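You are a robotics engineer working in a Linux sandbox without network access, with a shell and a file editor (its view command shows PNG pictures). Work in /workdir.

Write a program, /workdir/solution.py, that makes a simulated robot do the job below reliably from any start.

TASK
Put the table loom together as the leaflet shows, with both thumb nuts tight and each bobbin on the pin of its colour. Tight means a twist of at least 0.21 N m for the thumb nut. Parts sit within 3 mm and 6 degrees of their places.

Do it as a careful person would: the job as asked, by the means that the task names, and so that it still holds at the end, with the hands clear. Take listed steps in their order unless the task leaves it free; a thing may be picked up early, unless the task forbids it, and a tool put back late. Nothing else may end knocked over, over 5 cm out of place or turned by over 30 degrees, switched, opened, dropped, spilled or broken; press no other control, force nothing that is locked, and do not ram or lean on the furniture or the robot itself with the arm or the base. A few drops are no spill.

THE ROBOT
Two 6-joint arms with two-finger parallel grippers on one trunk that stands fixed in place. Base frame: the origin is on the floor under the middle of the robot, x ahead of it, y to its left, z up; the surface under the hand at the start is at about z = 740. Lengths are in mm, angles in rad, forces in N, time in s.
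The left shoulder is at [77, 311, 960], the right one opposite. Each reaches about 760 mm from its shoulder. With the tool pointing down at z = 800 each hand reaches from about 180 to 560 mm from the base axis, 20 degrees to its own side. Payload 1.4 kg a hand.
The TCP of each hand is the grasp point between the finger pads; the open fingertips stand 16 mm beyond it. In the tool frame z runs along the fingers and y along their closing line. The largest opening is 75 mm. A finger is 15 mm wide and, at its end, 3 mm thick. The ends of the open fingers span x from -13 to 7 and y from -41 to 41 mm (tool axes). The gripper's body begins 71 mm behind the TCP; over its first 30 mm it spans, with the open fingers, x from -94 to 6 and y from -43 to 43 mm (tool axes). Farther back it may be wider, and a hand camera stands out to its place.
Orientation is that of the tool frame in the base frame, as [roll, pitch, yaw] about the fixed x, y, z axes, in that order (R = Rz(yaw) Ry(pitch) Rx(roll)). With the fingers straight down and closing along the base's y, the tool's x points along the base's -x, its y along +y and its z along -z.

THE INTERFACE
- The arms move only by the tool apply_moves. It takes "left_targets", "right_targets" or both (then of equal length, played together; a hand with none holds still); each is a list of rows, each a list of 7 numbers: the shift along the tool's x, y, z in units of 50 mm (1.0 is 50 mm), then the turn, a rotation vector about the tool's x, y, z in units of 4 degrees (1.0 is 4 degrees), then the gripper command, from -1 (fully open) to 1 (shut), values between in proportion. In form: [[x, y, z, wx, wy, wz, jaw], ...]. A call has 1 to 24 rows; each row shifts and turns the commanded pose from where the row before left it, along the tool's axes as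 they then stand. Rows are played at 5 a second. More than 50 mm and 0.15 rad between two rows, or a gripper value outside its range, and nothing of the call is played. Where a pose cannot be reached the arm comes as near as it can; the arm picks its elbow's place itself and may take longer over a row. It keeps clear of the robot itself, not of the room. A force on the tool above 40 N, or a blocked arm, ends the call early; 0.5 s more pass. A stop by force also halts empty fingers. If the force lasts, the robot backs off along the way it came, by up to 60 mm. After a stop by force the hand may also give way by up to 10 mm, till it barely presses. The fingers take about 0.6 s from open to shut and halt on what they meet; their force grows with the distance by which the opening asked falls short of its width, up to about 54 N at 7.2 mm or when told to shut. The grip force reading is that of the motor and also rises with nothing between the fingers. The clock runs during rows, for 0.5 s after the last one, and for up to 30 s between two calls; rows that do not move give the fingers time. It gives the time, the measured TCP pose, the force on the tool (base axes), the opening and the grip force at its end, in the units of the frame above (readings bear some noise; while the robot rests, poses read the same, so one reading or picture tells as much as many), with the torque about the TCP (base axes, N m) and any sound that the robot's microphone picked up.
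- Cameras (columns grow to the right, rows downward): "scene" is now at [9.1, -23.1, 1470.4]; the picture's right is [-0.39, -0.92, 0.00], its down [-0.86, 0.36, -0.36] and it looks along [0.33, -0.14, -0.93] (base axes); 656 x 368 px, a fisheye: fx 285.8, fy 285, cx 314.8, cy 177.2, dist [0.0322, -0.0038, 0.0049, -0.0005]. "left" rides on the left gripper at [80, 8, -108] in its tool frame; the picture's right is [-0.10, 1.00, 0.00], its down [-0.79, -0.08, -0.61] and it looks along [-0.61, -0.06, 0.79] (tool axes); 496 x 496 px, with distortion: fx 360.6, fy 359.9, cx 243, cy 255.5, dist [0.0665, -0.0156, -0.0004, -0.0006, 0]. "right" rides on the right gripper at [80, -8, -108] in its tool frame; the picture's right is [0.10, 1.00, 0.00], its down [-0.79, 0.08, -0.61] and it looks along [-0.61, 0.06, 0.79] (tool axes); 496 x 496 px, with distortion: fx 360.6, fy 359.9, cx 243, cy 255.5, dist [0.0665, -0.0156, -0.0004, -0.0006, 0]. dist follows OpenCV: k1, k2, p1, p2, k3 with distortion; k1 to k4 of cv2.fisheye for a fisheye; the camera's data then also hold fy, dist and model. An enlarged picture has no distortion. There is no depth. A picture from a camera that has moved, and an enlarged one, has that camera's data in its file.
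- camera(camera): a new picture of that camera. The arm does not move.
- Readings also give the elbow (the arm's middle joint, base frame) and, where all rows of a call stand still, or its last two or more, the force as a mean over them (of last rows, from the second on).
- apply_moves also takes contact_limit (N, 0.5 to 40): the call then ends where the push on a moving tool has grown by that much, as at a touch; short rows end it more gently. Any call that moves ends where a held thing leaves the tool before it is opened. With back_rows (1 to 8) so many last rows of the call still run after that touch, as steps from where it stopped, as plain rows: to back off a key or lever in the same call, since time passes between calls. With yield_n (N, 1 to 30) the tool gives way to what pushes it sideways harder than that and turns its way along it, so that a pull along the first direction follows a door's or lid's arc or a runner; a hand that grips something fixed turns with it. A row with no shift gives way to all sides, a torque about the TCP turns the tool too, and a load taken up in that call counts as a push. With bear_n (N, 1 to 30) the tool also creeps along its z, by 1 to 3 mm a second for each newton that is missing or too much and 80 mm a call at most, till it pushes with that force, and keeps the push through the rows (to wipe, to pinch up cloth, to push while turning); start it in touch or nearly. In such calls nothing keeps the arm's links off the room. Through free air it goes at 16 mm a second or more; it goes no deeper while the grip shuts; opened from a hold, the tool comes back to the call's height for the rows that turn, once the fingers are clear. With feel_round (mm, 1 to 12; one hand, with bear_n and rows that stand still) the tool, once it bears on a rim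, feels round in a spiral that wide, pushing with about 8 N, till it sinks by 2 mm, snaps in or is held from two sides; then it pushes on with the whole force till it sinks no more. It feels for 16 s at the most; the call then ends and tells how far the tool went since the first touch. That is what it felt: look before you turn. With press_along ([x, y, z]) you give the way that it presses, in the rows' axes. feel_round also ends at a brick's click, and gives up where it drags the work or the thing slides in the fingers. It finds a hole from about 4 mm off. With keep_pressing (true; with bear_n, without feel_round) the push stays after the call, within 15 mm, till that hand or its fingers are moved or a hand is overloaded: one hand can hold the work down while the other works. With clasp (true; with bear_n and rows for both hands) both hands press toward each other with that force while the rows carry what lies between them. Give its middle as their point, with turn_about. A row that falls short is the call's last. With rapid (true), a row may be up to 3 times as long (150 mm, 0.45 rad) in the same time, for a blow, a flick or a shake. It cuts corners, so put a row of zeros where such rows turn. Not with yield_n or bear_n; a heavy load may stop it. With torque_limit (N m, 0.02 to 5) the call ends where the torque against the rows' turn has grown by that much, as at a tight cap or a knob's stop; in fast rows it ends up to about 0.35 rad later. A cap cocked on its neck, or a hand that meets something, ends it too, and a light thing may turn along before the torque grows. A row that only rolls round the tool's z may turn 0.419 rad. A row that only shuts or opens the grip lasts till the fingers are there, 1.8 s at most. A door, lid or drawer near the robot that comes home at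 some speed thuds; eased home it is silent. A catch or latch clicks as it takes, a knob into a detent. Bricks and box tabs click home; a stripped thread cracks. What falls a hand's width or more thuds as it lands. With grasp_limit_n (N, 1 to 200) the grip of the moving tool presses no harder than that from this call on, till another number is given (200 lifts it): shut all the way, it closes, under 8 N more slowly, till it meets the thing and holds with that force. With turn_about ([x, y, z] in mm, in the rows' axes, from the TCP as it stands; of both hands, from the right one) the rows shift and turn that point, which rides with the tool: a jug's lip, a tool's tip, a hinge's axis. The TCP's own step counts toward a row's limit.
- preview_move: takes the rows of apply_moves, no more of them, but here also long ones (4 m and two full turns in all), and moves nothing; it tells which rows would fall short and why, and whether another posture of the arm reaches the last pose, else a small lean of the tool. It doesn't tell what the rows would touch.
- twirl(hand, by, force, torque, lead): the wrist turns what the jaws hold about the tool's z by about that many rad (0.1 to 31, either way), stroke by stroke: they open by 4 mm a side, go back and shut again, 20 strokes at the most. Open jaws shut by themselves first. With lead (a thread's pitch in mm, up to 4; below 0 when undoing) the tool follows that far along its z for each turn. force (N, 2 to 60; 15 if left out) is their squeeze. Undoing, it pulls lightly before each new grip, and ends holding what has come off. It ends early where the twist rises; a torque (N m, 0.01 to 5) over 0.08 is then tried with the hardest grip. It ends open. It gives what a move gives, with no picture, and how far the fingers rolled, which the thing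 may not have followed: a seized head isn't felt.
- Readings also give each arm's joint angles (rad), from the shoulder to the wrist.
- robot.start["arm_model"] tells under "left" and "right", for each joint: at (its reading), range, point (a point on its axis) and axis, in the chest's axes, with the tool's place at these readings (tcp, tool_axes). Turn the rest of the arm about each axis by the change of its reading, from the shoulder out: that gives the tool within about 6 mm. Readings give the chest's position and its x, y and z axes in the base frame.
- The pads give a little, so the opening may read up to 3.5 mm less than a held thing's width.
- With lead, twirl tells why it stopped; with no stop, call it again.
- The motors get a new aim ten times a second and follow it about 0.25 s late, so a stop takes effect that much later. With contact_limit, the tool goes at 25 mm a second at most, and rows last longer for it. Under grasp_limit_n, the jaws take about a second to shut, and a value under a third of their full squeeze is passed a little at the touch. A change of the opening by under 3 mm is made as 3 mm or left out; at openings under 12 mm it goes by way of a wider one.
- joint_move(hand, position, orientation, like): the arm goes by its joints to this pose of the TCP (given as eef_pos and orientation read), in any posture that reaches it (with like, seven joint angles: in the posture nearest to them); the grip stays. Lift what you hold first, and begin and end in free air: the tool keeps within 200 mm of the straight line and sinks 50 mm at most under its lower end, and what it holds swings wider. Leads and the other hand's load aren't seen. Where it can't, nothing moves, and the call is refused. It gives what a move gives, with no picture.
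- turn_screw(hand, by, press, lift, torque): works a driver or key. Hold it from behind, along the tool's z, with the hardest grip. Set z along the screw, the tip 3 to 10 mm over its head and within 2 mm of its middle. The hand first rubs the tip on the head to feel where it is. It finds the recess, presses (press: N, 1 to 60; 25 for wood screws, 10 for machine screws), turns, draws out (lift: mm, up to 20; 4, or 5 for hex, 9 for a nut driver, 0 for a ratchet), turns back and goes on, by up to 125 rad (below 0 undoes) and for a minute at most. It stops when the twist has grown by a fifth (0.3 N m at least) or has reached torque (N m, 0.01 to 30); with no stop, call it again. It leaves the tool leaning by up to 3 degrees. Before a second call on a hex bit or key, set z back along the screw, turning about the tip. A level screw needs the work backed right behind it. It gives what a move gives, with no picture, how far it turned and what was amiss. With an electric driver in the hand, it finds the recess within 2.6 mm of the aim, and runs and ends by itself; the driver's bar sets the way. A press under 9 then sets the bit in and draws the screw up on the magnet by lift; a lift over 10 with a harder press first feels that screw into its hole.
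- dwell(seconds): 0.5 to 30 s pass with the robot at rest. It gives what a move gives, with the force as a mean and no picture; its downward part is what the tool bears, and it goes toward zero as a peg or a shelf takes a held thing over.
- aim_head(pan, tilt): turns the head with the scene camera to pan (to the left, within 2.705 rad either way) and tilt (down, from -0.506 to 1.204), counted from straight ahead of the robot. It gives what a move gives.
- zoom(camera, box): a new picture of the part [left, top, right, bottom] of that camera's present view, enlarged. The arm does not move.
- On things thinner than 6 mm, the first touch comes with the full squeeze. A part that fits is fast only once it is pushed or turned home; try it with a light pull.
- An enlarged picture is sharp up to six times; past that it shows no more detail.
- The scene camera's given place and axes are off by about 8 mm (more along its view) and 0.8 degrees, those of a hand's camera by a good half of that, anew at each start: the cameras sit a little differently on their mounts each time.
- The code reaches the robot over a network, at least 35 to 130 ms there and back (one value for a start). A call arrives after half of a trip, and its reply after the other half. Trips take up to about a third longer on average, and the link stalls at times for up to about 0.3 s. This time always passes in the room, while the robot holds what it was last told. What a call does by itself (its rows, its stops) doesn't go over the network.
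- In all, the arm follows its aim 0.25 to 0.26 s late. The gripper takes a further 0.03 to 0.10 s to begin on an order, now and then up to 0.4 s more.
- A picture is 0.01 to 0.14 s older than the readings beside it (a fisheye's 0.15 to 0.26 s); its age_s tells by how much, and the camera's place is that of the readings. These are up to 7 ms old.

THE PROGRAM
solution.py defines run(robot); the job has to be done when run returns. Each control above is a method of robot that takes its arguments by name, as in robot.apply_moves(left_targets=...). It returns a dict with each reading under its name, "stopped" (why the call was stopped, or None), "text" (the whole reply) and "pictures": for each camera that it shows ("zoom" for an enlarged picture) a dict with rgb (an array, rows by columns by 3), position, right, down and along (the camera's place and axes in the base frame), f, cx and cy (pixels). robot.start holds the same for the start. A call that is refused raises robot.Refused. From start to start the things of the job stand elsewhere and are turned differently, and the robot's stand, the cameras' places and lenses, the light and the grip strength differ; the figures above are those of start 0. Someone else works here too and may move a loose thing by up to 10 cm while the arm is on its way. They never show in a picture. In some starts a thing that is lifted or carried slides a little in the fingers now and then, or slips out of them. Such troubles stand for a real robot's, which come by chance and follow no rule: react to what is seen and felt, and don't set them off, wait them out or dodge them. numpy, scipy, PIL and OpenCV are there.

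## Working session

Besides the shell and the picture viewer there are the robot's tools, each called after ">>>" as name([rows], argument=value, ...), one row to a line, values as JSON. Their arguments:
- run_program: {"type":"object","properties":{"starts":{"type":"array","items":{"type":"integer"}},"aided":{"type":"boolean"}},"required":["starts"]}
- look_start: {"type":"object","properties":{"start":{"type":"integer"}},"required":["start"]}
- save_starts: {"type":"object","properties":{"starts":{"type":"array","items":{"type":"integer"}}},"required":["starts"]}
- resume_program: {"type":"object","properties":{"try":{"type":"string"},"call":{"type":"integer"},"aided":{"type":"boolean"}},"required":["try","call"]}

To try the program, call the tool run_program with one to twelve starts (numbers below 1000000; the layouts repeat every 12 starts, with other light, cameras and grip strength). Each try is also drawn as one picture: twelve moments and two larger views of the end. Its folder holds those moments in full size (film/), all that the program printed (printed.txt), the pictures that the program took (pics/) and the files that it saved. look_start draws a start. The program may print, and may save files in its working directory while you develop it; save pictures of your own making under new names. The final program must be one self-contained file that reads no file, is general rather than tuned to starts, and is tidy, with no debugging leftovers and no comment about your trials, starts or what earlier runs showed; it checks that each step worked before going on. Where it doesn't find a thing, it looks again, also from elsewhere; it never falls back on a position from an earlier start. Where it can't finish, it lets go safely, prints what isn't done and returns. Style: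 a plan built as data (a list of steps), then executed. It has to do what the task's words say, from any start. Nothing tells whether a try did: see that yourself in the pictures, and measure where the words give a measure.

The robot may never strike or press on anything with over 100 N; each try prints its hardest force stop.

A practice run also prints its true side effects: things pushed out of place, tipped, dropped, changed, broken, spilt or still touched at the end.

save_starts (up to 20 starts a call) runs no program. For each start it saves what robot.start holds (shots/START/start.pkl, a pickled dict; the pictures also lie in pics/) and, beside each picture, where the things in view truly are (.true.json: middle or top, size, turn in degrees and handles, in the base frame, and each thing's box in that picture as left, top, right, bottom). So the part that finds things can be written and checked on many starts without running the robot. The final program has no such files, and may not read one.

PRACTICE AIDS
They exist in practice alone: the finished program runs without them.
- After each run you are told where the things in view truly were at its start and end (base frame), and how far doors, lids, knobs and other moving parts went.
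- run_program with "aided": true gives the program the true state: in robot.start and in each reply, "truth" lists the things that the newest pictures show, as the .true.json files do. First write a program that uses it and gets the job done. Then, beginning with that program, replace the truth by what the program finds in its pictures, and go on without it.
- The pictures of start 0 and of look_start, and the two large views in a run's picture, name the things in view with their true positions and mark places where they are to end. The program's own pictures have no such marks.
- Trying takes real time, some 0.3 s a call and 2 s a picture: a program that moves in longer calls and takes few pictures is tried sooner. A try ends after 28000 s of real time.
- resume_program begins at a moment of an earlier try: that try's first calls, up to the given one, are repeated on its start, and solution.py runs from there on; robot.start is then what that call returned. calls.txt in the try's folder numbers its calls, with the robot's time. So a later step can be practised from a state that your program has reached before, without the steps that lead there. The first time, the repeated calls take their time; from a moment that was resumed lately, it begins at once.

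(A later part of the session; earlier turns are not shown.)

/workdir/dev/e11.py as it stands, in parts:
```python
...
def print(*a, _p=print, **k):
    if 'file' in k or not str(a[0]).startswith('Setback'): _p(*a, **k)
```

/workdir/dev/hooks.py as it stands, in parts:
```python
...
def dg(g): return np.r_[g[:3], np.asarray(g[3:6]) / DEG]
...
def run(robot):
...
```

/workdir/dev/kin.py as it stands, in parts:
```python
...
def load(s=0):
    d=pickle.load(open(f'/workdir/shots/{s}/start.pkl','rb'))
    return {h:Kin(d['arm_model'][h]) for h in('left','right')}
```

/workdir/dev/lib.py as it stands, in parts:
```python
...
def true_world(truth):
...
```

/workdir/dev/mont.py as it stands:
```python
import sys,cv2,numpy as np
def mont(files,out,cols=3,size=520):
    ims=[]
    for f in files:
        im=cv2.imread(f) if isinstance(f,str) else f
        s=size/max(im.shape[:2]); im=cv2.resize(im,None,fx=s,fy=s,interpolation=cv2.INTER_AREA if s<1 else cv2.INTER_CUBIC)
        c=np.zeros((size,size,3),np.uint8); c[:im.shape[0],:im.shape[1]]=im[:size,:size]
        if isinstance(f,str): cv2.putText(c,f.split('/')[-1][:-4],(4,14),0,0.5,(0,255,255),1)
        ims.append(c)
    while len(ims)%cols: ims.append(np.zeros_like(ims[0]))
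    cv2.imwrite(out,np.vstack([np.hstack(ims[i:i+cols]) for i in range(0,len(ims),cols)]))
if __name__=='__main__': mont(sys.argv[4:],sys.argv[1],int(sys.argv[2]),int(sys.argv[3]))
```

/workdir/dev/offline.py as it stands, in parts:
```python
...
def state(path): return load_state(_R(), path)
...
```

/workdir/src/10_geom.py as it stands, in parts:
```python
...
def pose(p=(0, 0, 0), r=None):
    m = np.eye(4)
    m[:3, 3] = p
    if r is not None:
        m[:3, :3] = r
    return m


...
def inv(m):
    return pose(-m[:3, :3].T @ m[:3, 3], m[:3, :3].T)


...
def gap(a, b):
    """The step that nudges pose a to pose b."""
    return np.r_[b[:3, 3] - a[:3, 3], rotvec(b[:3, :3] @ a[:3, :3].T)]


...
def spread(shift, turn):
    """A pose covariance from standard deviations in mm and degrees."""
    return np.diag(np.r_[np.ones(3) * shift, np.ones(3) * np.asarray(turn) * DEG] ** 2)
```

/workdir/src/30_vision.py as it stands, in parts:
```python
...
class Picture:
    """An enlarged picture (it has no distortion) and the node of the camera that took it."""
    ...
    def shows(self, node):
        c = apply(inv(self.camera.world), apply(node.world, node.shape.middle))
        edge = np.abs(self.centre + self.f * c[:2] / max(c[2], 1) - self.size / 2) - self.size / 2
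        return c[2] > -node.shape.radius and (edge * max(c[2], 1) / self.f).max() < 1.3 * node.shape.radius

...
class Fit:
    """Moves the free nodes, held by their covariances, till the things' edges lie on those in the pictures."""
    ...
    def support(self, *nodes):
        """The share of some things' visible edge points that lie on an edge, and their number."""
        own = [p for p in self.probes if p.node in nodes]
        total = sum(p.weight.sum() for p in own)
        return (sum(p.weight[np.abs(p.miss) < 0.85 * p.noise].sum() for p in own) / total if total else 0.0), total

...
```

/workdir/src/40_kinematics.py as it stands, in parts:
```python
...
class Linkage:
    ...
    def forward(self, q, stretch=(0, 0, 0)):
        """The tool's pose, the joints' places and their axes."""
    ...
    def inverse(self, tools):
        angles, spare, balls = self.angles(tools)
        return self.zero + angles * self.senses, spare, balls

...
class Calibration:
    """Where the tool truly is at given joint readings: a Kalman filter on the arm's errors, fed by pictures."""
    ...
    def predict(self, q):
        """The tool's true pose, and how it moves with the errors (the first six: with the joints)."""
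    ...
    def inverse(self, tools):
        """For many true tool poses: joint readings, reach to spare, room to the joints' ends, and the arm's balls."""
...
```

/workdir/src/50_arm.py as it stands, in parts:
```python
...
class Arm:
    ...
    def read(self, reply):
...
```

>>> run_program(starts=[28,32,24,33], aided=true)

```text
start 28: the program ran to its end; ended at 290 s after 214 calls; force stops 0; side effects: none; picture: runs/026_start28/film.png
truly, at the start (base frame, mm): loom side middle [560.0, 245.0, 797.0], turned -90.0 degrees; top rail middle [560.0, 145.0, 750.0], turned -90.0 degrees; loom side middle [560.0, 195.0, 797.0], turned -90.0 degrees; top rail middle [560.0, 95.0, 750.0], turned -90.0 degrees; kilim roller middle [587.0, -381.0, 760.0], turned -90.0 degrees; warp roller middle [650.0, -381.0, 760.0], turned -90.0 degrees; slatted heddle middle [560.0, 45.0, 803.0], turned 0.0 degrees; weaving comb middle [486.0, -471.0, 790.0], turned 0.0 degrees; red bobbin middle [540.0, -395.0, 766.0], turned -179.0 degrees; blue bobbin middle [523.0, -289.0, 766.0], turned -90.0 degrees; yellow bobbin middle [522.0, -351.0, 766.0], turned -90.0 degrees; thumb nut middle [461.0, -321.0, 751.0], turned 90.0 degrees; thumb nut middle [460.0, -386.0, 751.0], turned 90.0 degrees; yellow t-shirt middle [635.0, 384.0, 775.0], its own corners (two of the hem, then the upper outer ends) [[656.0, 294.0, 754.0], [669.0, 379.0, 742.0], [707.0, 454.0, 741.0], [545.0, 345.0, 744.0]], the middle of its top edge [594.0, 470.0, 744.0], 22% lying open; red yarn tray middle [556.0, -381.0, 747.0], turned -90.0 degrees
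truly, at the end (base frame, mm): loom side middle [560.0, 245.0, 797.0], turned -90.0 degrees; top rail middle [560.0, 145.0, 750.0], turned -90.0 degrees; loom side middle [560.0, 195.0, 797.0], turned -90.0 degrees; top rail middle [560.0, 95.0, 750.0], turned -90.0 degrees; kilim roller middle [587.0, -381.0, 760.0], turned -90.0 degrees; warp roller middle [650.0, -381.0, 760.0], turned -90.0 degrees; slatted heddle middle [560.0, 45.0, 803.0], turned 0.0 degrees; weaving comb middle [486.0, -471.0, 790.0], turned 0.0 degrees; red bobbin middle [540.0, -395.0, 766.0], turned -179.0 degrees; blue bobbin middle [523.0, -289.0, 766.0], turned -90.0 degrees; yellow bobbin middle [522.0, -351.0, 766.0], turned -90.0 degrees; thumb nut middle [461.0, -321.0, 751.0], turned 90.0 degrees; thumb nut middle [460.0, -386.0, 751.0], turned 90.0 degrees; red yarn tray middle [556.0, -381.0, 747.0], turned -90.0 degrees; yellow t-shirt middle [635.0, 384.0, 775.0], its own corners (two of the hem, then the upper outer ends) [[656.0, 294.0, 754.0], [669.0, 379.0, 742.0], [707.0, 454.0, 741.0], [545.0, 345.0, 744.0]], the middle of its top edge [594.0, 470.0, 744.0], 22% lying open; red frame tray middle [560.0, 145.0, 747.0], turned -90.0 degrees

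start 32: the program ran to its end; ended at 275 s after 213 calls; force stops 0; side effects: none; picture: runs/026_start32/film.png
truly, at the start (base frame, mm): loom side middle [560.0, 295.0, 797.0], turned -90.0 degrees; top rail middle [560.0, 195.0, 750.0], turned -90.0 degrees; loom side middle [560.0, 245.0, 797.0], turned -90.0 degrees; top rail middle [560.0, 145.0, 750.0], turned -90.0 degrees; kilim roller middle [596.0, -325.0, 760.0], turned -92.0 degrees; warp roller middle [659.0, -328.0, 760.0], turned -92.0 degrees; slatted heddle middle [560.0, 95.0, 803.0], turned 0.0 degrees; weaving comb middle [492.0, -411.0, 790.0], turned -2.0 degrees; red bobbin middle [530.0, -354.0, 766.0], turned -92.0 degrees; blue bobbin middle [535.0, -231.0, 766.0], turned -92.0 degrees; yellow bobbin middle [533.0, -292.0, 766.0], turned -92.0 degrees; thumb nut middle [472.0, -260.0, 751.0], turned 88.0 degrees; thumb nut middle [469.0, -325.0, 751.0], turned 88.0 degrees; red yarn tray middle [566.0, -324.0, 747.0], turned -92.0 degrees; yellow t-shirt middle [635.0, 434.0, 775.0], its own corners (two of the hem, then the upper outer ends) [[656.0, 344.0, 754.0], [669.0, 429.0, 742.0], [707.0, 504.0, 741.0], [545.0, 395.0, 744.0]], the middle of its top edge [594.0, 520.0, 744.0], 22% lying open; orange napkin middle [619.0, -567.0, 758.0], its own corners [[627.0, -548.0, 741.0], [721.0, -593.0, 741.0], [531.0, -557.0, 780.0], [483.0, -553.0, 741.0]], 22% lying open
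truly, at the end (base frame, mm): loom side middle [560.0, 295.0, 797.0], turned -90.0 degrees; top rail middle [560.0, 195.0, 750.0], turned -90.0 degrees; loom side middle [560.0, 245.0, 797.0], turned -90.0 degrees; top rail middle [560.0, 145.0, 750.0], turned -90.0 degrees; kilim roller middle [596.0, -325.0, 760.0], turned -92.0 degrees; warp roller middle [659.0, -328.0, 760.0], turned -92.0 degrees; slatted heddle middle [560.0, 95.0, 803.0], turned 0.0 degrees; weaving comb middle [492.0, -411.0, 790.0], turned -2.0 degrees; red bobbin middle [530.0, -354.0, 766.0], turned -92.0 degrees; blue bobbin middle [535.0, -231.0, 766.0], turned -92.0 degrees; yellow bobbin middle [533.0, -292.0, 766.0], turned -92.0 degrees; thumb nut middle [472.0, -260.0, 751.0], turned 88.0 degrees; thumb nut middle [469.0, -325.0, 751.0], turned 88.0 degrees; red yarn tray middle [566.0, -324.0, 747.0], turned -92.0 degrees; red frame tray middle [560.0, 195.0, 747.0], turned -90.0 degrees; yellow t-shirt middle [635.0, 434.0, 775.0], its own corners (two of the hem, then the upper outer ends) [[656.0, 344.0, 754.0], [669.0, 429.0, 742.0], [707.0, 504.0, 741.0], [545.0, 395.0, 744.0]], the middle of its top edge [594.0, 520.0, 744.0], 22% lying open

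start 24: the program ran to its end; ended at 277 s after 214 calls; force stops 0; side effects: none; picture: runs/026_start24/film.png
truly, at the start (base frame, mm): loom side middle [560.0, 295.0, 797.0], turned -90.0 degrees; top rail middle [560.0, 195.0, 750.0], turned -90.0 degrees; loom side middle [560.0, 245.0, 797.0], turned -90.0 degrees; top rail middle [560.0, 145.0, 750.0], turned -90.0 degrees; kilim roller middle [585.0, -322.0, 760.0], turned -91.0 degrees; warp roller middle [648.0, -323.0, 760.0], turned -91.0 degrees; slatted heddle middle [560.0, 95.0, 803.0], turned 0.0 degrees; weaving comb middle [483.0, -411.0, 790.0], turned -1.0 degrees; red bobbin middle [519.0, -353.0, 766.0], turned -91.0 degrees; blue bobbin middle [521.0, -229.0, 766.0], turned -91.0 degrees; yellow bobbin middle [520.0, -291.0, 766.0], turned -91.0 degrees; thumb nut middle [458.0, -261.0, 751.0], turned 89.0 degrees; thumb nut middle [458.0, -326.0, 751.0], turned 89.0 degrees; red yarn tray middle [554.0, -322.0, 747.0], turned -91.0 degrees; orange napkin middle [619.0, -567.0, 758.0], its own corners [[627.0, -548.0, 741.0], [721.0, -593.0, 741.0], [531.0, -557.0, 780.0], [483.0, -553.0, 741.0]], 22% lying open; yellow t-shirt middle [635.0, 434.0, 775.0], its own corners (two of the hem, then the upper outer ends) [[656.0, 344.0, 754.0], [669.0, 429.0, 742.0], [707.0, 504.0, 741.0], [545.0, 395.0, 744.0]], the middle of its top edge [594.0, 520.0, 744.0], 22% lying open
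truly, at the end (base frame, mm): loom side middle [560.0, 295.0, 797.0], turned -90.0 degrees; top rail middle [560.0, 195.0, 750.0], turned -90.0 degrees; loom side middle [560.0, 245.0, 797.0], turned -90.0 degrees; top rail middle [560.0, 145.0, 750.0], turned -90.0 degrees; kilim roller middle [585.0, -322.0, 760.0], turned -91.0 degrees; warp roller middle [648.0, -323.0, 760.0], turned -91.0 degrees; slatted heddle middle [560.0, 95.0, 803.0], turned 0.0 degrees; weaving comb middle [483.0, -411.0, 790.0], turned -1.0 degrees; red bobbin middle [519.0, -353.0, 766.0], turned -91.0 degrees; blue bobbin middle [521.0, -229.0, 766.0], turned -91.0 degrees; yellow bobbin middle [520.0, -291.0, 766.0], turned -91.0 degrees; thumb nut middle [458.0, -261.0, 751.0], turned 89.0 degrees; thumb nut middle [458.0, -326.0, 751.0], turned 89.0 degrees; red yarn tray middle [554.0, -322.0, 747.0], turned -91.0 degrees; yellow t-shirt middle [635.0, 434.0, 775.0], its own corners (two of the hem, then the upper outer ends) [[656.0, 344.0, 754.0], [669.0, 429.0, 742.0], [707.0, 504.0, 741.0], [545.0, 395.0, 744.0]], the middle of its top edge [594.0, 520.0, 744.0], 22% lying open; red frame tray middle [560.0, 195.0, 747.0], turned -90.0 degrees

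start 33: the program ran to its end; ended at 257 s after 176 calls; force stops 0; side effects: none; picture: runs/026_start33/film.png
truly, at the start (base frame, mm): loom side middle [560.0, 395.0, 797.0], turned -90.0 degrees; top rail middle [560.0, 295.0, 750.0], turned -90.0 degrees; loom side middle [560.0, 345.0, 797.0], turned -90.0 degrees; top rail middle [560.0, 245.0, 750.0], turned -90.0 degrees; kilim roller middle [591.0, -235.0, 760.0], turned -90.0 degrees; warp roller middle [654.0, -235.0, 760.0], turned -90.0 degrees; slatted heddle middle [560.0, 195.0, 803.0], turned 0.0 degrees; weaving comb middle [490.0, -325.0, 790.0], turned 0.0 degrees; red bobbin middle [526.0, -267.0, 766.0], turned -90.0 degrees; blue bobbin middle [526.0, -143.0, 766.0], turned -90.0 degrees; yellow bobbin middle [513.0, -210.0, 766.0], turned 85.0 degrees; thumb nut middle [464.0, -175.0, 751.0], turned 90.0 degrees; thumb nut middle [464.0, -240.0, 751.0], turned 90.0 degrees; red frame tray middle [560.0, 295.0, 747.0], turned -90.0 degrees; loom board middle [585.0, 30.0, 766.0], turned -90.0 degrees; orange napkin middle [619.0, -467.0, 758.0], its own corners [[627.0, -448.0, 741.0], [721.0, -493.0, 741.0], [531.0, -457.0, 780.0], [483.0, -453.0, 741.0]], 22% lying open
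truly, at the end (base frame, mm): loom side middle [560.0, 395.0, 797.0], turned -90.0 degrees; top rail middle [560.0, 295.0, 750.0], turned -90.0 degrees; loom side middle [560.0, 345.0, 797.0], turned -90.0 degrees; top rail middle [560.0, 245.0, 750.0], turned -90.0 degrees; kilim roller middle [591.0, -235.0, 760.0], turned -90.0 degrees; warp roller middle [654.0, -235.0, 760.0], turned -90.0 degrees; slatted heddle middle [560.0, 195.0, 803.0], turned 0.0 degrees; weaving comb middle [490.0, -325.0, 790.0], turned 0.0 degrees; red bobbin middle [526.0, -267.0, 766.0], turned -90.0 degrees; blue bobbin middle [526.0, -143.0, 766.0], turned -90.0 degrees; yellow bobbin middle [513.0, -210.0, 766.0], turned 85.0 degrees; thumb nut middle [464.0, -175.0, 751.0], turned 90.0 degrees; thumb nut middle [464.0, -240.0, 751.0], turned 90.0 degrees; red frame tray middle [560.0, 295.0, 747.0], turned -90.0 degrees; red yarn tray middle [560.0, -235.0, 747.0], turned -90.0 degrees; orange napkin middle [619.0, -467.0, 758.0], its own corners [[627.0, -448.0, 741.0], [721.0, -493.0, 741.0], [531.0, -457.0, 780.0], [483.0, -453.0, 741.0]], 22% lying open
```

```bash
cd /workdir; grep "right reach" runs/026_start28/trace.txt | cut -c1-150; cat > /tmp/t2.py <<'E'
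exec(open('/workdir/dev/offline.py').read())
k=sys.argv[1]; run=f'026_start{k}'
job=state(sorted(glob.glob(f'/workdir/runs/{run}/state_*.pkl'))[0]); b=job.bench
data=pickle.load(open(f'/workdir/runs/{run}/calib.pkl','rb'))
truth={}
for d in data:
    for t in d['truth'] or []: truth[(t['name'],round(t['centre'][0]/10),round(t['centre'][1]/10))]=t
things=[t for t in true_world(truth.values()) if 'tray' not in t.name]
print(len(things),[t.name for t in things])
out=[]
for d in data:
    arm=[a for a in b.arms if a.name==d['arm']][0]
    pd=dict(d['pic']); pd['rgb']=cv2.imdecode(pd['rgb'],1)
    arm.calibration.sense=d['sense']
    arm.hand.local=arm.calibration.predict(d['q'])[0]; 
    for f,s in zip(arm.fingers,(-1,1)): f.local=pose((0,s*d['width']/2,0))
    pic=Picture(pd,arm.camera); rest=[t for t in things if pic.shows(t)]
    best=None; p0=arm.hand.local
    for cov in (spread(9,1.2),spread(16,2.5)):
        arm.hand.local=p0; arm.hand.cov=cov
        fit=Fit([pic],rest,[arm.hand],things+[arm.hand]+arm.fingers).run(count=4)
        s=fit.support(*rest)
        if best is None or s[0]>best[0][0]: best=(s,arm.hand.local,fit.posterior)
        if s[0]>0.7: break
    fk=arm.link.forward(d['q'])[0]
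    print(d['arm'][0],d['tag'],d['q'].round(2),'fk-read',dg(gap(d['reading'],fk))[:3].round(1),'true-read',dg(gap(d['reading'],best[1])).round(1),np.round(best[0],2))
    out.append(dict({k:v for k,v in d.items() if k not in('pic','truth')},true=best[1],cov=best[2],support=best[0]))
pickle.dump(out,open(f'/tmp/cal{k}.pkl','wb'))
E
export OMP_NUM_THREADS=1; (python3 /tmp/t2.py 32 > /tmp/c32.txt; python3 /tmp/t2.py 33 > /tmp/c33.txt) & python3 /tmp/t2.py 28 > /tmp/c28.txt;  python3 /tmp/t2.py 24 > /tmp/c24.txt; wait; grep "^r" /tmp/c28.txt; head -1 /tmp/c28.txt
```

```text
[136  225s] right reach70 [0.529, 0.604, 1.312, 1.154, 2.033, -0.848] cmd-read [-1.3  1.7  2.4  0.4 -0.6  0.2]
[139  227s] right reach45 [0.517, 0.7, 1.15, 1.206, 2.033, -0.862] cmd-read [ 0.5 -0.3 -0.9 -0.3  0.5  0.1]
[142  229s] right reach30 [0.508, 0.773, 1.026, 1.251, 2.033, -0.871] cmd-read [-0.2 -0.7 -0.6 -0.3  0.6  0.2]
[145  232s] right reach20 [0.504, 0.824, 0.932, 1.293, 2.033, -0.874] cmd-read [ 0.1 -0.8 -1.  -0.3  0.6  0.2]
[148  234s] right reach13 [0.501, 0.864, 0.862, 1.321, 2.033, -0.878] cmd-read [ 0.4 -0.7 -0.6 -0.3  0.6  0.2]
[151  238s] right reach8 [0.497, 0.894, 0.808, 1.344, 2.033, -0.881] cmd-read [ 0.5 -0.2 -0.7 -0.3  0.6  0.2]
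[154  240s] right reach4 [0.496, 0.923, 0.75, 1.37, 2.033, -0.883] cmd-read [ 0.1 -0.4 -1.5 -0.3  0.7  0.2]
[157  242s] right reach0 [0.494, 0.956, 0.693, 1.388, 2.033, -0.885] cmd-read [-1.2 -1.2 -0.8 -0.5  0.9  0.2]
[160  244s] right reach-3 [0.492, 0.983, 0.642, 1.377, 2.033, -0.887] cmd-read [-8.  -4.5 -1.  -1.4  2.7  0.2]
[163  246s] right reach8 [0.497, 0.908, 0.771, 1.363, 2.033, -0.883] cmd-read [-2.3  0.7  0.4  0.  -0.   0.1]
[166  248s] right reach20 [0.503, 0.834, 0.916, 1.304, 2.033, -0.876] cmd-read [-0.8  1.9  2.7  0.4 -0.6  0.2]
[169  251s] right reach45 [0.515, 0.709, 1.138, 1.215, 2.033, -0.862] cmd-read [-0.7  1.8  3.4  0.4 -0.6  0.1]
r pose [-0.55 -0.12  2.13  0.52  1.43 -1.66] fk-read [-0.1 -0.1 -0.3] true-read [  3.   10.8 -20.    5.6   3.9  -2.7] [  0.83 456.2 ]
r pose [-0.15 -0.77  2.79  0.08  1.45 -1.74] fk-read [ 0.1 -0.2 -0. ] true-read [  6.6  -1.8 -29.    4.2   5.5  -1.9] [  0.88 591.2 ]
r pose [ 0.35 -0.46  2.57  0.22  2.21 -1.52] fk-read [-0.  -0.1  0.1] true-read [  7.   -9.6 -19.9   1.2   4.1  -1.7] [  0.87 555.3 ]
r pose [ 0.36  0.16  2.08  0.53  2.49 -1.18] fk-read [-0.  -0.3 -0.1] true-read [  5.7  -9.6 -10.2   0.1   2.8  -1.9] [  0.87 390.5 ]
r pose [ 0.88  0.73  1.62  0.97  2.95 -1.4 ] fk-read [ 0.2 -0.2  0.2] true-read [ 16.2 -12.7  -4.5  -2.2   1.3  -1.4] [  0.86 394.  ]
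r pose [ 0.5   0.96  0.68  1.39  2.04 -0.89] fk-read [ 0.  -0.1  0.5] true-read [  0.1 -13.   -7.   -1.5   4.3  -3.4] [  0.92 385.5 ]
r reach70 [ 0.53  0.6   1.31  1.15  2.03 -0.85] fk-read [ 0.1  0.1 -0.3] true-read [  0.9 -15.5  -5.1  -1.7   3.9  -3.5] [  0.9 490. ]
r reach45 [ 0.52  0.7   1.15  1.21  2.03 -0.86] fk-read [ 0.2  0.3 -0.1] true-read [  0.4 -11.7  -5.6  -1.8   3.7  -3.5] [  0.9 441.5]
r reach30 [ 0.51  0.77  1.03  1.25  2.03 -0.87] fk-read [ 0.4 -0.2 -0.2] true-read [  0.4 -12.1  -5.7  -1.7   3.8  -3.3] [  0.91 420.7 ]
r reach20 [ 0.5   0.82  0.93  1.29  2.03 -0.87] fk-read [-0.1 -0.2  0.3] true-read [  0.3 -11.9  -5.6  -1.7   4.   -3.4] [  0.92 409.5 ]
r reach13 [ 0.5   0.86  0.86  1.32  2.03 -0.88] fk-read [0.2 0.  0.3] true-read [  0.6 -12.5  -5.6  -1.6   4.2  -3.4] [  0.94 390.5 ]
r reach8 [ 0.5   0.89  0.81  1.34  2.03 -0.88] fk-read [ 0.4 -0.4 -0. ] true-read [  0.7 -12.3  -5.7  -1.6   4.3  -3.4] [  0.95 383.  ]
r reach4 [ 0.5   0.92  0.75  1.37  2.03 -0.88] fk-read [0.3 0.  0.3] true-read [  0.2 -12.3  -6.3  -1.6   4.3  -3.4] [  0.96 384.  ]
r reach0 [ 0.49  0.96  0.69  1.39  2.03 -0.88] fk-read [ 0.4 -0.2 -0.1] true-read [ -1.9 -12.2  -7.3  -1.7   3.6  -3.4] [  0.9 387.5]
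r reach-3 [ 0.49  0.98  0.64  1.38  2.03 -0.89] fk-read [ 0.2 -0.3 -0.3] true-read [ -2.2 -12.8  -8.5  -1.4   3.4  -3.4] [  0.91 393.9 ]
r reach8 [ 0.5   0.91  0.77  1.36  2.03 -0.88] fk-read [ 0.1 -0.5  0.2] true-read [  0.8 -14.8  -6.1  -1.7   4.5  -3.6] [  0.9 378.5]
r reach20 [ 0.5   0.83  0.92  1.3   2.03 -0.88] fk-read [0.3 0.2 0.1] true-read [  1.  -14.6  -6.3  -1.7   4.2  -3.6] [  0.92 398.5 ]
r reach45 [ 0.52  0.71  1.14  1.22  2.03 -0.86] fk-read [ 0.5 -0.   0.2] true-read [  0.7 -14.2  -5.7  -1.8   3.9  -3.7] [  0.9 448.5]
r pose [ 0.36  0.46  1.51  0.65  1.86 -1.81] fk-read [-0.1 -0.4  0.3] true-read [ -0.  -10.1 -18.5  -0.1   5.2  -2.9] [  0.95 448.6 ]
r pose [-0.28  0.52  1.21  1.11  1.43 -1.86] fk-read [0.5 0.5 0.2] true-read [ -4.3   3.7 -12.7   3.2   5.3  -3.5] [  0.88 683.  ]
r pose [ 1.04  0.25  2.41 -0.31  2.87 -1.9 ] fk-read [-0.1 -0.5  0.3] true-read [ 18.7 -11.8 -12.1  -2.2   1.3  -0.3] [  0.89 566.7 ]
r pose [-0.94  0.62  1.71  1.42  0.43  0.15] fk-read [0.4 0.2 0.5] true-read [20.6  2.1  9.6  7.   4.9 -1.4] [  0.88 629.1 ]
r pose [-0.22  0.76  1.42  1.03  0.44  0.85] fk-read [-0.2 -0.3  0.5] true-read [13.8 -2.6  2.2  2.1  8.1 -1.9] [  0.86 517.9 ]
r pose [-0.09  1.05  0.78  1.3   0.6   1.54] fk-read [ 0.1 -0.5 -0.1] true-read [ 8.  -5.2 -4.9  0.9  8.3 -2.5] [  0.89 449.1 ]
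r pose [0.34 0.18 1.73 0.79 1.29 1.17] fk-read [-0.3  0.4  0.6] true-read [  4.1 -10.3 -10.2  -1.    6.8  -3.4] [  0.91 622.4 ]
r pose [-0.11 -0.16  2.27  0.3   1.28  1.72] fk-read [0.4 0.4 0.1] true-read [  6.5  -1.3 -16.3   3.2   6.3  -2.5] [  0.88 559.6 ]
r pose [-0.41  0.4   1.9   0.34  0.89  1.8 ] fk-read [ 0.1 -0.8  0.4] true-read [ 8.8  1.7 -9.8  4.9  6.4 -2.6] [  0.93 468.8 ]
r pose [0.11 0.72 1.06 1.18 1.66 1.7 ] fk-read [-0.  -0.1 -0.2] true-read [ 0.5 -7.3 -7.7  0.3  5.3 -3.9] [  0.88 593.  ]
r pose [0.76 0.52 1.35 1.22 1.93 0.83] fk-read [ 0.4 -0.   0.2] true-read [  5.3 -17.7  -5.   -3.    3.4  -3.8] [  0.89 712.5 ]
r pose [ 0.68 -0.21  2.42  0.06  1.67  1.86] fk-read [0.2 0.1 0.4] true-read [  9.6 -13.7 -23.3  -1.6   5.9  -1.9] [  0.88 584.6 ]
r pose [-0.22 -0.82  2.76  0.19  1.11  1.83] fk-read [ 0.1  0.  -0.6] true-read [ 11.8  -1.5 -19.8   4.4   6.2  -1.5] [  0.89 571.7 ]
r pose [-0.4   0.4   2.63 -0.72  0.2   1.58] fk-read [0.1 0.3 0.1] true-read [18.8 -2.5 -4.6  4.5  7.9 -0.4] [  0.86 654.  ]
15 ['loom side', 'top rail', 'loom side', 'top rail', 'kilim roller', 'warp roller', 'slatted heddle', 'weaving comb', 'red bobbin', 'blue bobbin', 'yellow bobbin', 'thumb nut', 'thumb nut', 'loom board', 'loom leaflet']
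```

```bash
cd /workdir && cat > /tmp/t3.py <<'E'
exec(open('/workdir/dev/offline.py').read())
for k in (28,32,24,33):
    run=f'026_start{k}'
    job=state(sorted(glob.glob(f'/workdir/runs/{run}/state_*.pkl'))[0]); b=job.bench
    data=pickle.load(open(f'/tmp/cal{k}.pkl','rb'))
    for arm in b.arms:
        ds=[d for d in data if d['arm']==arm.name and d['support'][0]>0.7 and d['support'][1]>150]
        C=Calibration(arm.link)
        for it in range(4):
            H=np.linalg.inv(np.diag(C.SPREAD**2)); x0=np.zeros(36); x0[C.SAG]=0.005; g=H@(x0-C.state); res=[]
            for d in ds:
                C.sense=d['sense']; p,S=C.predict(d['q']); S=S.copy(); S[:,C.DRIFT]=0
                r=gap(p,d['true']); W=np.linalg.inv(d['cov']+spread(0.7,0.12)); m=r@W@r; w=1 if it==0 else 1/(1+m/20)
                H=H+w*S.T@W@S; g=g+w*S.T@W@r; res.append(dg(r))
            C.state=C.state+np.linalg.solve(H,g)
        res=np.array(res)
        print(k,arm.name,len(ds),'rms',np.sqrt((res**2).mean(0)).round(2),'off',(C.state[C.OFFSETS]*1e3).round(),'sag',(C.state[C.SAG]*1e3).round(),'str',C.state[C.STRETCH].round(1),'base',dg(C.state[C.BASE]).round(1),'tool',dg(C.state[C.TOOL]).round(1),'slack',(C.state[C.SLACK]*1e3).round(1))
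        for d,r in zip(ds,res):
            if np.abs(r[:3]).max()>2.2: print('    ',d['tag'],d['q'].round(2),r.round(1),dg(gap(d['reading'],d['command'])).round(1))
        if k==28 and arm.name=='right':
            for q in ([ 0.05,0.87,0.99,0.83,0.89,-1.1 ],[-0.07,1.16,0.65,1.21,0.4,-1.59],[-0.07,1.23,0.6,1.19,0.4,-1.59],[-0.07,1.25,0.53,1.22,0.4,-1.59]):
                print('  pred true-read',dg(gap(arm.link.forward(np.array(q))[0],C.predict(np.array(q))[0])))
            print(arm.link.limits.T, arm.link.zero)
E
python3 /tmp/t3.py
```

```text
28 left 32 rms [0.37 0.47 0.5  0.1  0.11 0.14] off [ -1.   5.   4. -15.   1. -16.] sag [ 7.  4. 11.] str [ 0.1 -0.2  0.1] base [-1.2 -0.7  0.8  0.1 -0.9  0. ] tool [-0.7  0.  -0.6 -0.2 -0.3  0.1] slack [-2.2 -0.1 -0.3 -0.4  0.3 -0.2]
28 right 32 rms [0.89 0.64 0.62 0.12 0.22 0.15] off [ -1.   5.  -2.  96. -11.  58.] sag [7. 4. 9.] str [-1.  -0.9  0.1] base [22.7 -3.7 -4.7 -0.2 -0.7 -0.1] tool [-0.4  0.3 -0.4 -0.1 -0.1  0.3] slack [-2.1 -0.4  0.2 -0.1  0.4 -0.5]
     pose [-0.09  1.05  0.78  1.3   0.6   1.54] [-3.4  0.2 -0.7 -0.2 -0.2  0. ] [ 0.6  1.5  2.1 -0.1 -0.   0. ]
  pred true-read [ -4.24  -2.73 -12.05   1.12   8.21  -2.36]
  pred true-read [ 0.07 -1.61 -5.51  1.27  9.03 -1.33]
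  pred true-read [-0.   -1.68 -5.52  1.27  9.04 -1.33]
  pred true-read [-0.01 -1.66 -5.99  1.3   9.05 -1.31]
[[-2.58 -1.54  0.03 -1.54  0.03 -2.06]
 [ 3.02  2.06  3.05  1.54  3.11  2.06]] [ 0.    1.57  0.24 -0.24  1.57  0.  ]
32 left 32 rms [0.57 0.4  0.58 0.09 0.1  0.09] off [ 2. -3.  2. -3. 25. 42.] sag [ 8.  4. 12.] str [0.3 0.4 0.6] base [-0.3  0.5 -0.4  0.1 -0.6 -0.1] tool [-0.7 -0.1 -0.3  0.1 -0.3 -0.3] slack [-2.1 -0.2 -0.1  0.  -0.9 -0.4]
32 right 32 rms [0.86 0.46 0.48 0.12 0.11 0.13] off [  0.   9.  -3.  70. -22.  69.] sag [ 6.  4. 12.] str [-0.2  0.1 -0. ] base [16.2 -6.3 -4.   0.  -1.   0. ] tool [-0.8  0.4  0.3 -0.   0.   0.4] slack [-2.3 -0.4 -0.1 -0.2 -0.2  0.2]
     pose [0.   1.1  0.67 1.28 0.62 1.7 ] [-4.3  0.5 -0.6 -0.1 -0.   0. ] [ 0.6  0.4  2.7 -0.3 -0.1  0. ]
24 left 32 rms [0.59 0.67 0.42 0.14 0.12 0.1 ] off [  0.  -3.   7. -42.   3.  16.] sag [ 9.  5. 12.] str [ 0.1  0.2 -0.1] base [-6.9  0.7  0.9  0.  -0.7 -0. ] tool [-0.4  0.3 -0.6 -0.3 -0.3 -0.2] slack [-2.  -0.6 -0.4 -0.3  0.3 -0.1]
     pose [ 0.58  0.91  0.84  1.27  2.33 -1.81] [-0.8 -3.   0.3  0.4 -0.  -0. ] [-2.3  0.8 -2.5  0.2 -0.1  0. ]
24 right 32 rms [0.47 0.69 0.71 0.17 0.15 0.13] off [ -4.  13.   7.  14. -33. -24.] sag [ 4.  4. 15.] str [-0.1  0.1  0.8] base [ 5.4 -0.9  0.1 -0.  -1.3 -0.3] tool [-0.3 -0.1 -2.3 -0.1 -0.2 -0.1] slack [-2.2 -0.2 -0.3 -0.5 -0.1 -0.3]
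     pose [0.02 1.04 0.85 1.1  0.61 1.86] [ 0.2 -0.3 -2.7 -0.   0.2  0. ] [ 0.5  0.2 -1.2  0.3  0.6 -0.1]
33 left 5 rms [0.6  0.62 1.18 0.06 0.12 0.06] off [ -3.  -2.   3.  -7. -19.   8.] sag [8. 6. 6.] str [0.8 0.7 0.4] base [-1.9 -0.1 -1.4  0.1 -0.6  0.2] tool [-0.6 -0.1 -0.7 -0.3 -0.2 -0. ] slack [-1.3  0.7 -0.3 -0.  -0.4  0.2]
33 right 32 rms [0.32 0.44 0.57 0.09 0.13 0.1 ] off [ -2.   0.  -5.  32. -12.  16.] sag [ 9.  1. 15.] str [0.1 0.3 0.7] base [ 5.5 -1.7 -4.3  0.1 -0.9 -0.1] tool [-0.8  0.2 -0.5  0.1 -0.4  0.1] slack [-1.9 -0.3  0.  -0.3 -0.3 -0.5]
```

```bash
cd /workdir && cat > /tmp/t4.py <<'E'
exec(open('/workdir/dev/offline.py').read())
for k in (28,32,24,33):
    run=f'026_start{k}'
    job=state(sorted(glob.glob(f'/workdir/runs/{run}/state_*.pkl'))[0]); b=job.bench
    data=pickle.load(open(f'/tmp/cal{k}.pkl','rb'))
    for arm in b.arms:
        print(k,arm.name,arm.link.points[:2].ravel(),arm.link.lengths,arm.link.wrist,arm.link.limits[3],arm.link.zero, b.robot.start[arm.name+'_elbow'], arm.link.points[2])
    if k in (28,32):
        arm=b.arms[1]
        for d in sorted([d for d in data if d['arm']=='right'],key=lambda d:d['q'][2]):
            q,sp,_=arm.link.inverse(d['true'][None]); sr=arm.link.inverse(d['reading'][None])[1]
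            print('  ',d['tag'][:7].ljust(7),d['q'].round(2),((q[0]-d['q'])*1e3).round(),'spare true %.1f read %.1f'%(sp[0],sr[0]))
E
python3 /tmp/t4.py
```

```text
28 left [ 60.1 300.  919.2  77.9 309.1 960.1] [263.95 252.29  74.  ] [ -43.96    0.   -166.36] [-1.54  1.54] [ 0.    1.57  0.24 -0.24  1.57  0.  ] [102.1, 320.9, 1223.0] [ 101.7  321.2 1222.7]
28 right [  60.1 -300.   919.2   75.6 -312.7  960.1] [263.98 252.26  73.94] [ -44.02    0.02 -166.3 ] [-1.54  1.54] [ 0.    1.57  0.24 -0.24  1.57  0.  ] [91.0, -325.9, 1223.0] [  91.3 -325.6 1223.3]
   reach-3 [ 0.49  0.98  0.64  1.38  2.03 -0.89] [ -23.  150. -258.  190.   -1.   39.] spare true 1.3 read 10.5
   pose    [ 0.5   0.96  0.68  1.39  2.04 -0.89] [ -28.  240. -437.  291.   -8.   35.] spare true -1.3 read 12.7
   reach0  [ 0.49  0.96  0.69  1.39  2.03 -0.88] [ -22.  147. -250.  191.   -1.   41.] spare true 2.7 read 13.5
   reach4  [ 0.5   0.92  0.75  1.37  2.03 -0.88] [ -27.  179. -312.  229.   -7.   36.] spare true 2.5 read 17.2
   reach8  [ 0.5   0.91  0.77  1.36  2.03 -0.88] [ -32.  180. -313.  232.   -8.   35.] spare true 3.1 read 18.2
   pose    [-0.09  1.05  0.78  1.3   0.6   1.54] [  -8.  167. -302.  232.   -3.   60.] spare true 3.5 read 18.3
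   reach8  [ 0.5   0.89  0.81  1.34  2.03 -0.88] [ -27.  153. -262.  203.   -7.   35.] spare true 6.0 read 21.0
   reach13 [ 0.5   0.86  0.86  1.32  2.03 -0.88] [ -28.  131. -216.  178.   -6.   35.] spare true 10.6 read 25.1
   reach20 [ 0.5   0.83  0.92  1.3   2.03 -0.88] [ -33.  120. -189.  164.   -5.   35.] spare true 15.3 read 29.3
   reach20 [ 0.5   0.82  0.93  1.29  2.03 -0.87] [ -26.  114. -180.  157.   -4.   35.] spare true 16.9 read 30.7
   reach30 [ 0.51  0.77  1.03  1.25  2.03 -0.87] [ -27.   95. -143.  136.   -3.   36.] spare true 26.4 read 39.5
   pose    [0.11 0.72 1.06 1.18 1.66 1.7 ] [ -16.  110. -173.  158.   -7.   54.] spare true 27.1 read 43.0
   reach45 [ 0.52  0.71  1.14  1.22  2.03 -0.86] [ -32.   86. -119.  123.   -3.   35.] spare true 38.7 read 51.6
   reach45 [ 0.52  0.7   1.15  1.21  2.03 -0.86] [ -27.   85. -119.  122.   -2.   37.] spare true 39.9 read 52.8
   pose    [-0.28  0.52  1.21  1.11  1.43 -1.86] [   2.   92. -124.  128.  -10.   70.] spare true 45.0 read 59.2
   reach70 [ 0.53  0.6   1.31  1.15  2.03 -0.85] [-38.  71. -93. 107.  -7.  26.] spare true 60.6 read 72.4
   pose    [0.76 0.52 1.35 1.22 1.93 0.83] [-45.  61. -64.  93.  -1.  22.] spare true 69.1 read 77.6
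   pose    [-0.22  0.76  1.42  1.03  0.44  0.85] [  -1.   87. -137.  133.   -9.   71.] spare true 69.2 read 87.6
   pose    [ 0.36  0.46  1.51  0.65  1.86 -1.81] [-21.  77. -90. 110. -13.  41.] spare true 86.7 read 100.0
   pose    [ 0.88  0.73  1.62  0.97  2.95 -1.4 ] [ -51.    2.   21. -120.   13. -144.] spare true 122.4 read 119.2
   pose    [-0.94  0.62  1.71  1.42  0.43  0.15] [ 43.  47. -65.  50. -45. 128.] spare true 122.9 read 134.1
   pose    [0.34 0.18 1.73 0.79 1.29 1.17] [-34.  77. -76. 108.  -9.  35.] spare true 123.9 read 137.1
   pose    [-0.41  0.4   1.9   0.34  0.89  1.8 ] [ 13.  69. -84.  97.  -6.  84.] spare true 152.9 read 168.5
   pose    [ 0.36  0.16  2.08  0.53  2.49 -1.18] [-36.  61. -49.  40. -16.   6.] spare true 192.5 read 202.0
   pose    [-0.55 -0.12  2.13  0.52  1.43 -1.66] [ 29.  79. -51.  66.  -2.  92.] spare true 204.2 read 215.0
   pose    [-0.11 -0.16  2.27  0.3   1.28  1.72] [ -5.  87. -58.  69.  -8.  60.] spare true 231.6 read 244.3
   pose    [ 1.04  0.25  2.41 -0.31  2.87 -1.9 ] [ -72.   52.   36. -194.  -49. -157.] spare true 282.6 read 274.1
   pose    [ 0.68 -0.21  2.42  0.06  1.67  1.86] [-63.  68. -27.  58. -48.   9.] spare true 270.6 read 277.1
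   pose    [ 0.35 -0.46  2.57  0.22  2.21 -1.52] [-60.  89. -21.  -1. -49.   8.] spare true 306.5 read 311.7
   pose    [-0.4   0.4   2.63 -0.72  0.2   1.58] [ 17.  73. -67.   1.   3. 154.] spare true 311.5 read 327.1
   pose    [-0.22 -0.82  2.76  0.19  1.11  1.83] [  3. 137. -15. -30.  -7.  66.] spare true 353.4 read 356.7
   pose    [-0.15 -0.77  2.79  0.08  1.45 -1.74] [ -6. 145. -18. -31. -10.  63.] spare true 362.0 read 366.8
32 left [ 60.  299.9 919.1  77.  310.4 960. ] [264.04 252.31  74.  ] [ -43.95    0.07 -166.33] [-1.54  1.54] [ 0.    1.57  0.24 -0.24  1.57  0.  ] [94.9, 322.0, 1223.2] [  95.   321.4 1223.2]
32 right [  60.  -300.1  919.1   76.5 -311.4  960. ] [264.02 252.27  74.05] [ -43.95    0.06 -166.3 ] [-1.54  1.54] [-0.    1.57  0.24 -0.24  1.57 -0.  ] [96.0, -325.0, 1222.8] [  95.6 -324.6 1223. ]
   reach-3 [ 0.7   1.1   0.52  1.29  2.29 -1.75] [ -23.   79. -128.  104.  -16.   39.] spare true 1.6 read 5.1
   reach0  [ 0.7   1.06  0.6   1.25  2.29 -1.75] [-22.  63. -97.  85. -15.  39.] spare true 4.4 read 8.3
   pose    [ 0.7   1.04  0.63  1.24  2.28 -1.75] [-24.  54. -79.  75. -15.  38.] spare true 6.4 read 9.7
   reach4  [ 0.71  1.02  0.67  1.22  2.29 -1.74] [-24.  56. -80.  79. -14.  39.] spare true 8.0 read 12.4
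   pose    [0.   1.1  0.67 1.28 0.62 1.7 ] [ -13.  150. -276.  213.  -22.   55.] spare true 1.6 read 12.0
   reach8  [ 0.71  0.99  0.73  1.2   2.29 -1.74] [-23.  52. -71.  74. -15.  38.] spare true 11.1 read 15.5
   reach8  [ 0.71  0.99  0.73  1.19  2.29 -1.74] [-29.  51. -70.  71. -15.  37.] spare true 11.4 read 15.1
   reach13 [ 0.71  0.95  0.8   1.16  2.29 -1.74] [-23.  46. -58.  65. -14.  38.] spare true 16.2 read 20.4
   reach20 [ 0.71  0.91  0.88  1.13  2.29 -1.73] [-24.  42. -53.  61. -15.  38.] spare true 21.9 read 26.1
   reach20 [ 0.71  0.91  0.88  1.13  2.29 -1.74] [-28.  40. -47.  58. -15.  38.] spare true 22.5 read 26.6
   reach30 [ 0.72  0.86  0.97  1.1   2.29 -1.73] [-25.  36. -41.  54. -15.  37.] spare true 30.5 read 34.6
   pose    [-0.11  0.58  1.03  1.27  1.52 -1.7 ] [  -8.   82. -122.  113.  -25.   67.] spare true 28.2 read 39.8
   pose    [0.86 0.71 1.03 1.39 1.97 0.91] [-30.  32. -31.  60.  -9.  40.] spare true 36.5 read 39.8
   reach45 [ 0.73  0.79  1.1   1.04  2.29 -1.72] [-32.  33. -33.  50. -18.  34.] spare true 44.0 read 47.3
   reach45 [ 0.73  0.79  1.11  1.04  2.29 -1.71] [-27.  32. -34.  50. -16.  35.] spare true 44.1 read 47.5
   reach70 [ 0.75  0.68  1.28  0.99  2.29 -1.7 ] [-34.  30. -25.  43. -17.  31.] spare true 65.2 read 68.1
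   pose    [ 0.51  0.6   1.45  0.56  1.92 -1.92] [-24.  42. -47.  70. -19.  51.] spare true 85.1 read 91.7
   pose    [0.04 0.7  1.49 0.65 0.7  1.32] [ -17.   65. -104.  125.  -20.   53.] spare true 82.3 read 97.3
   pose    [0.46 0.23 1.51 1.26 1.79 1.17] [-31.  41. -38.  59. -18.  41.] spare true 94.8 read 100.4
   pose    [-0.57  0.81  1.58  1.33  0.28  0.68] [  12.   65. -104.   99.  -37.   79.] spare true 94.9 read 110.8
   pose    [-0.35  0.36  1.64  1.07  1.07 -1.32] [  2.  66. -84.  90. -26.  74.] spare true 108.0 read 121.7
   pose    [ 1.04  0.83  1.66  1.4   2.97 -0.44] [-53.  -5.  14. -56.  20. -44.] spare true 126.8 read 124.2
   pose    [-0.3   0.33  2.04  0.22  0.94  1.9 ] [ -3.  61. -73.  83. -28.  77.] spare true 180.6 read 195.3
   pose    [ 0.26  0.21  2.06  0.33  2.23 -1.47] [-22.  52. -49.  54. -27.  43.] spare true 189.1 read 199.1
   pose    [-0.59 -0.12  2.21  0.78  1.02 -1.57] [ 15.  64. -42.  41. -28.  94.] spare true 222.4 read 231.5
   pose    [ 0.48  0.1   2.3  -0.12  1.42  1.82] [-44.  46. -31.  62. -46.  37.] spare true 243.9 read 251.0
   pose    [ 1.05  0.34  2.31 -0.13  2.81 -1.46] [ -56.   24.   44. -150.  -40.  -97.] spare true 261.8 read 251.9
   pose    [-0.28 -0.51  2.57  0.34  0.97  1.43] [-12.  85. -24.   9. -36.  71.] spare true 306.3 read 311.8
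   pose    [ 0.38 -0.04  2.71 -0.52  2.09 -1.73] [-48.  62. -35.  27. -58.  38.] spare true 338.3 read 347.0
   pose    [-0.4  -0.49  2.75 -0.02  1.25 -1.83] [  2. 102. -28.  -5. -22.  86.] spare true 348.5 read 355.5
   pose    [ 0.27 -0.8   2.8   0.12  1.8  -1.51] [-67.  92.  -2. -29. -77.  35.] spare true 366.9 read 367.4
   pose    [-0.36  0.18  2.93 -0.97  0.55  1.75] [  4.  76. -63.  41. -22.  94.] spare true 383.8 read 398.9
24 left [ 60.  300.  919.   77.  310.5 959.9] [263.99 252.2   74.01] [ -43.99   -0.01 -166.21] [-1.54  1.54] [-0.    1.57  0.24 -0.24  1.57 -0.  ] [96.8, 323.1, 1222.9] [  97.3  323.2 1222.8]
24 right [  60.  -300.   919.    76.5 -311.3  959.9] [264.01 252.27  73.93] [ -44.03    0.01 -166.32] [-1.54  1.54] [-0.    1.57  0.24 -0.24  1.57  0.  ] [95.2, -324.0, 1223.0] [  94.5 -323.7 1223. ]
33 left [ 60.1 300.1 919.   78.9 293.3 959.9] [264.02 252.2   73.94] [ -44.08   -0.02 -166.3 ] [-1.54  1.54] [ 0.    1.57  0.24 -0.24  1.57  0.  ] [158.0, 264.8, 1210.0] [ 158.5  264.7 1210. ]
33 right [  60.1 -299.9  919.    78.1 -308.6  959.9] [263.97 252.17  74.07] [ -43.96   -0.05 -166.21] [-1.54  1.54] [ 0.    1.57  0.24 -0.24  1.57  0.  ] [102.9, -321.0, 1223.0] [ 103.1 -320.8 1222.4]
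```

```bash
cd /workdir
grep -n "left\|setback" runs/026_start33/trace.txt | cut -c1-140 | head -24; grep "^l" /tmp/c33.txt | head
```

```text
1:[  3    4s]   p001 mount left 0.85
5:[ 15   72s]   p004 look left hand [-12.   -2.5   3.6  -1.2  -1.4   0.6] rest [  0.6 753.4] !roller 0.33/46
8:[ 19   79s] left pose [-0.188, 0.065, 1.717, 1.07, 1.468, -1.253] cmd-read [-0.7  0.1  0.2  0.3 -0.2 -0.6]
9:[ 22   82s] left pose [-0.054, 0.583, 1.237, 1.042, 1.258, -1.625] cmd-read [ 1.6 -1.9 -0.3 -0.5 -0.2 -0.7]
10:[ 22   82s] setback there is no free way
11:[ 25   86s] left pose [0.527, 0.391, 1.635, 0.517, 1.937, -1.798] cmd-read [-0.5  0.8  3.6  0.1 -0.7  0. ]
12:[ 28   89s] left pose [0.37, 0.773, 1.1, 1.23, 2.302, -1.3] cmd-read [-0.   2.  -0.7  0.5 -0.1  0.3]
13:[ 31   92s] left pose [0.993, 1.108, 0.738, 1.382, 2.752, -1.122] cmd-read [-0.6 -0.  -2.5  0.6 -0.4  0.1]
14:[ 34   98s] left pose [1.023, 0.672, 1.908, -0.143, 2.845, -1.901] cmd-read [-1.9 -0.6  2.7 -0.1 -0.4 -0.3]
15:[ 37  102s] left pose [0.728, 0.12, 2.379, 0.248, 2.775, -1.264] cmd-read [-1.4  2.7 -0.5 -0.1  0.3  0.3]
16:[ 40  105s] left pose [0.613, -0.71, 2.812, -0.047, 2.124, -1.77] cmd-read [ 0.1  0.2 -0.4  0.1 -0.3 -0.1]
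17:[ 43  109s] left pose [0.155, 0.075, 2.634, -0.644, 1.424, -1.937] cmd-read [ 1.8 -0.8  0.9  0.1 -0.3 -0.1]
18:[ 46  114s] left pose [0.89, 0.443, 2.854, -1.4, 2.492, -1.895] cmd-read [-1.7 -0.5 -0.4 -0.  -0.1 -0. ]
19:[ 49  120s] left pose [-0.229, -0.524, 2.361, 0.611, 1.307, -1.614] cmd-read [-0.4  1.1  2.7 -0.1 -0.4  0.2]
20:[ 53  129s] left pose [-0.644, 0.862, 1.573, 1.255, 0.241, 0.803] cmd-read [-0.7  0.5 -0.8 -0.5  0.   0.2]
21:[ 56  132s] left pose [-0.548, 0.199, 2.091, 0.775, 0.532, 0.944] cmd-read [-1.2 -1.9  0.6  0.4  0.2 -0.3]
22:[ 59  136s] left pose [0.148, 0.531, 1.56, 0.684, 0.75, 1.489] cmd-read [ 0.8 -0.2 -2.6  0.3  0.1  0. ]
23:[ 62  138s] left pose [-0.136, 0.953, 1.063, 1.121, 0.281, 1.71] cmd-read [-0.7  0.7 -0.4 -0.3  0.4  0.1]
24:[ 65  143s] left pose [0.777, 0.471, 1.204, 1.297, 1.768, 1.77] cmd-read [-2.9  0.6  1.6  0.  -0.5 -0.1]
25:[ 68  147s] left pose [0.588, -0.023, 2.164, 0.578, 1.862, 1.618] cmd-read [ 0.4  1.1  0.7 -0.1 -0.5  0.1]
26:[ 71  150s] left pose [0.119, -0.141, 2.576, -0.161, 1.072, 1.939] cmd-read [-1.   0.1  1.2 -0.3 -0.4 -0.2]
27:[ 74  153s] left pose [-0.44, 0.452, 2.454, -0.41, 0.206, 1.838] cmd-read [ 0.6  1.1 -0.  -0.3 -0.6 -0.2]
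l pose [-0.19  0.06  1.72  1.07  1.47 -1.25] fk-read [0.1 0.2 0.1] true-read [ 0.1  2.7  0.2 -1.9 -0.8  0.6] [  0.68 752.3 ]
l pose [-0.05  0.58  1.24  1.04  1.26 -1.62] fk-read [ 0.6 -0.1  0.4] true-read [-1.8  2.3  1.4 -1.2 -0.4  0.9] [  0.64 806.1 ]
l pose [ 0.53  0.39  1.64  0.52  1.94 -1.8 ] fk-read [ 0.   0.4 -0.3] true-read [-2.2  1.1 -2.5 -1.2  0.3 -0. ] [  0.65 521.2 ]
l pose [ 0.37  0.77  1.1   1.23  2.3  -1.3 ] fk-read [0.3 0.4 0.2] true-read [-1.5 -2.1 -4.3 -0.9 -0.2  0.3] [  0.69 682.6 ]
l pose [ 0.99  1.11  0.74  1.38  2.75 -1.12] fk-read [0.4 0.4 0.3] true-read [-0.8  1.5 -8.8 -0.7  0.1  0.5] [  0.72 528.  ]
l pose [ 1.02  0.67  1.91 -0.14  2.84 -1.9 ] fk-read [ 0.1  0.  -0.1] true-read [ 1.5  1.8 -3.2 -0.6  0.4 -0.7] [  0.72 435.8 ]
l pose [ 0.73  0.12  2.38  0.25  2.78 -1.26] fk-read [-0.   0.2  0. ] true-read [-0.8  1.6 -3.8 -1.4 -0.2 -0.6] [  0.65 574.  ]
l pose [ 0.61 -0.71  2.81 -0.05  2.12 -1.77] fk-read [ 0.2  0.4 -0.2] true-read [-1.1 -0.9 -1.5 -1.1 -0.2 -1.1] [  0.67 736.7 ]
l pose [ 0.16  0.08  2.63 -0.64  1.42 -1.94] fk-read [0.4 0.8 0.4] true-read [-2.4 -0.8  1.  -1.1  0.  -0.7] [  0.6 726.7]
l pose [ 0.89  0.44  2.85 -1.4   2.49 -1.9 ] fk-read [0.3 0.6 0.4] true-read [-0.8  1.9  1.8 -0.6 -0.3 -1. ] [  0.65 648.7 ]
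```

```bash
cd /workdir && python3 dev/mont.py /tmp/m.jpg 2 760 runs/026_start33/ov/p001.jpg runs/026_start33/ov/p004.jpg; grep -h "mount" runs/025_start*/trace.txt | awk '{printf "%s ",$NF}'
```

```text
0.98 0.87 0.98 0.98 1.00 0.97 0.93 0.92 0.99 0.99 0.99 0.99 0.99 0.96 0.99 0.97 0.99 0.98 0.86 0.89 0.99 0.95 0.99 0.94 
```

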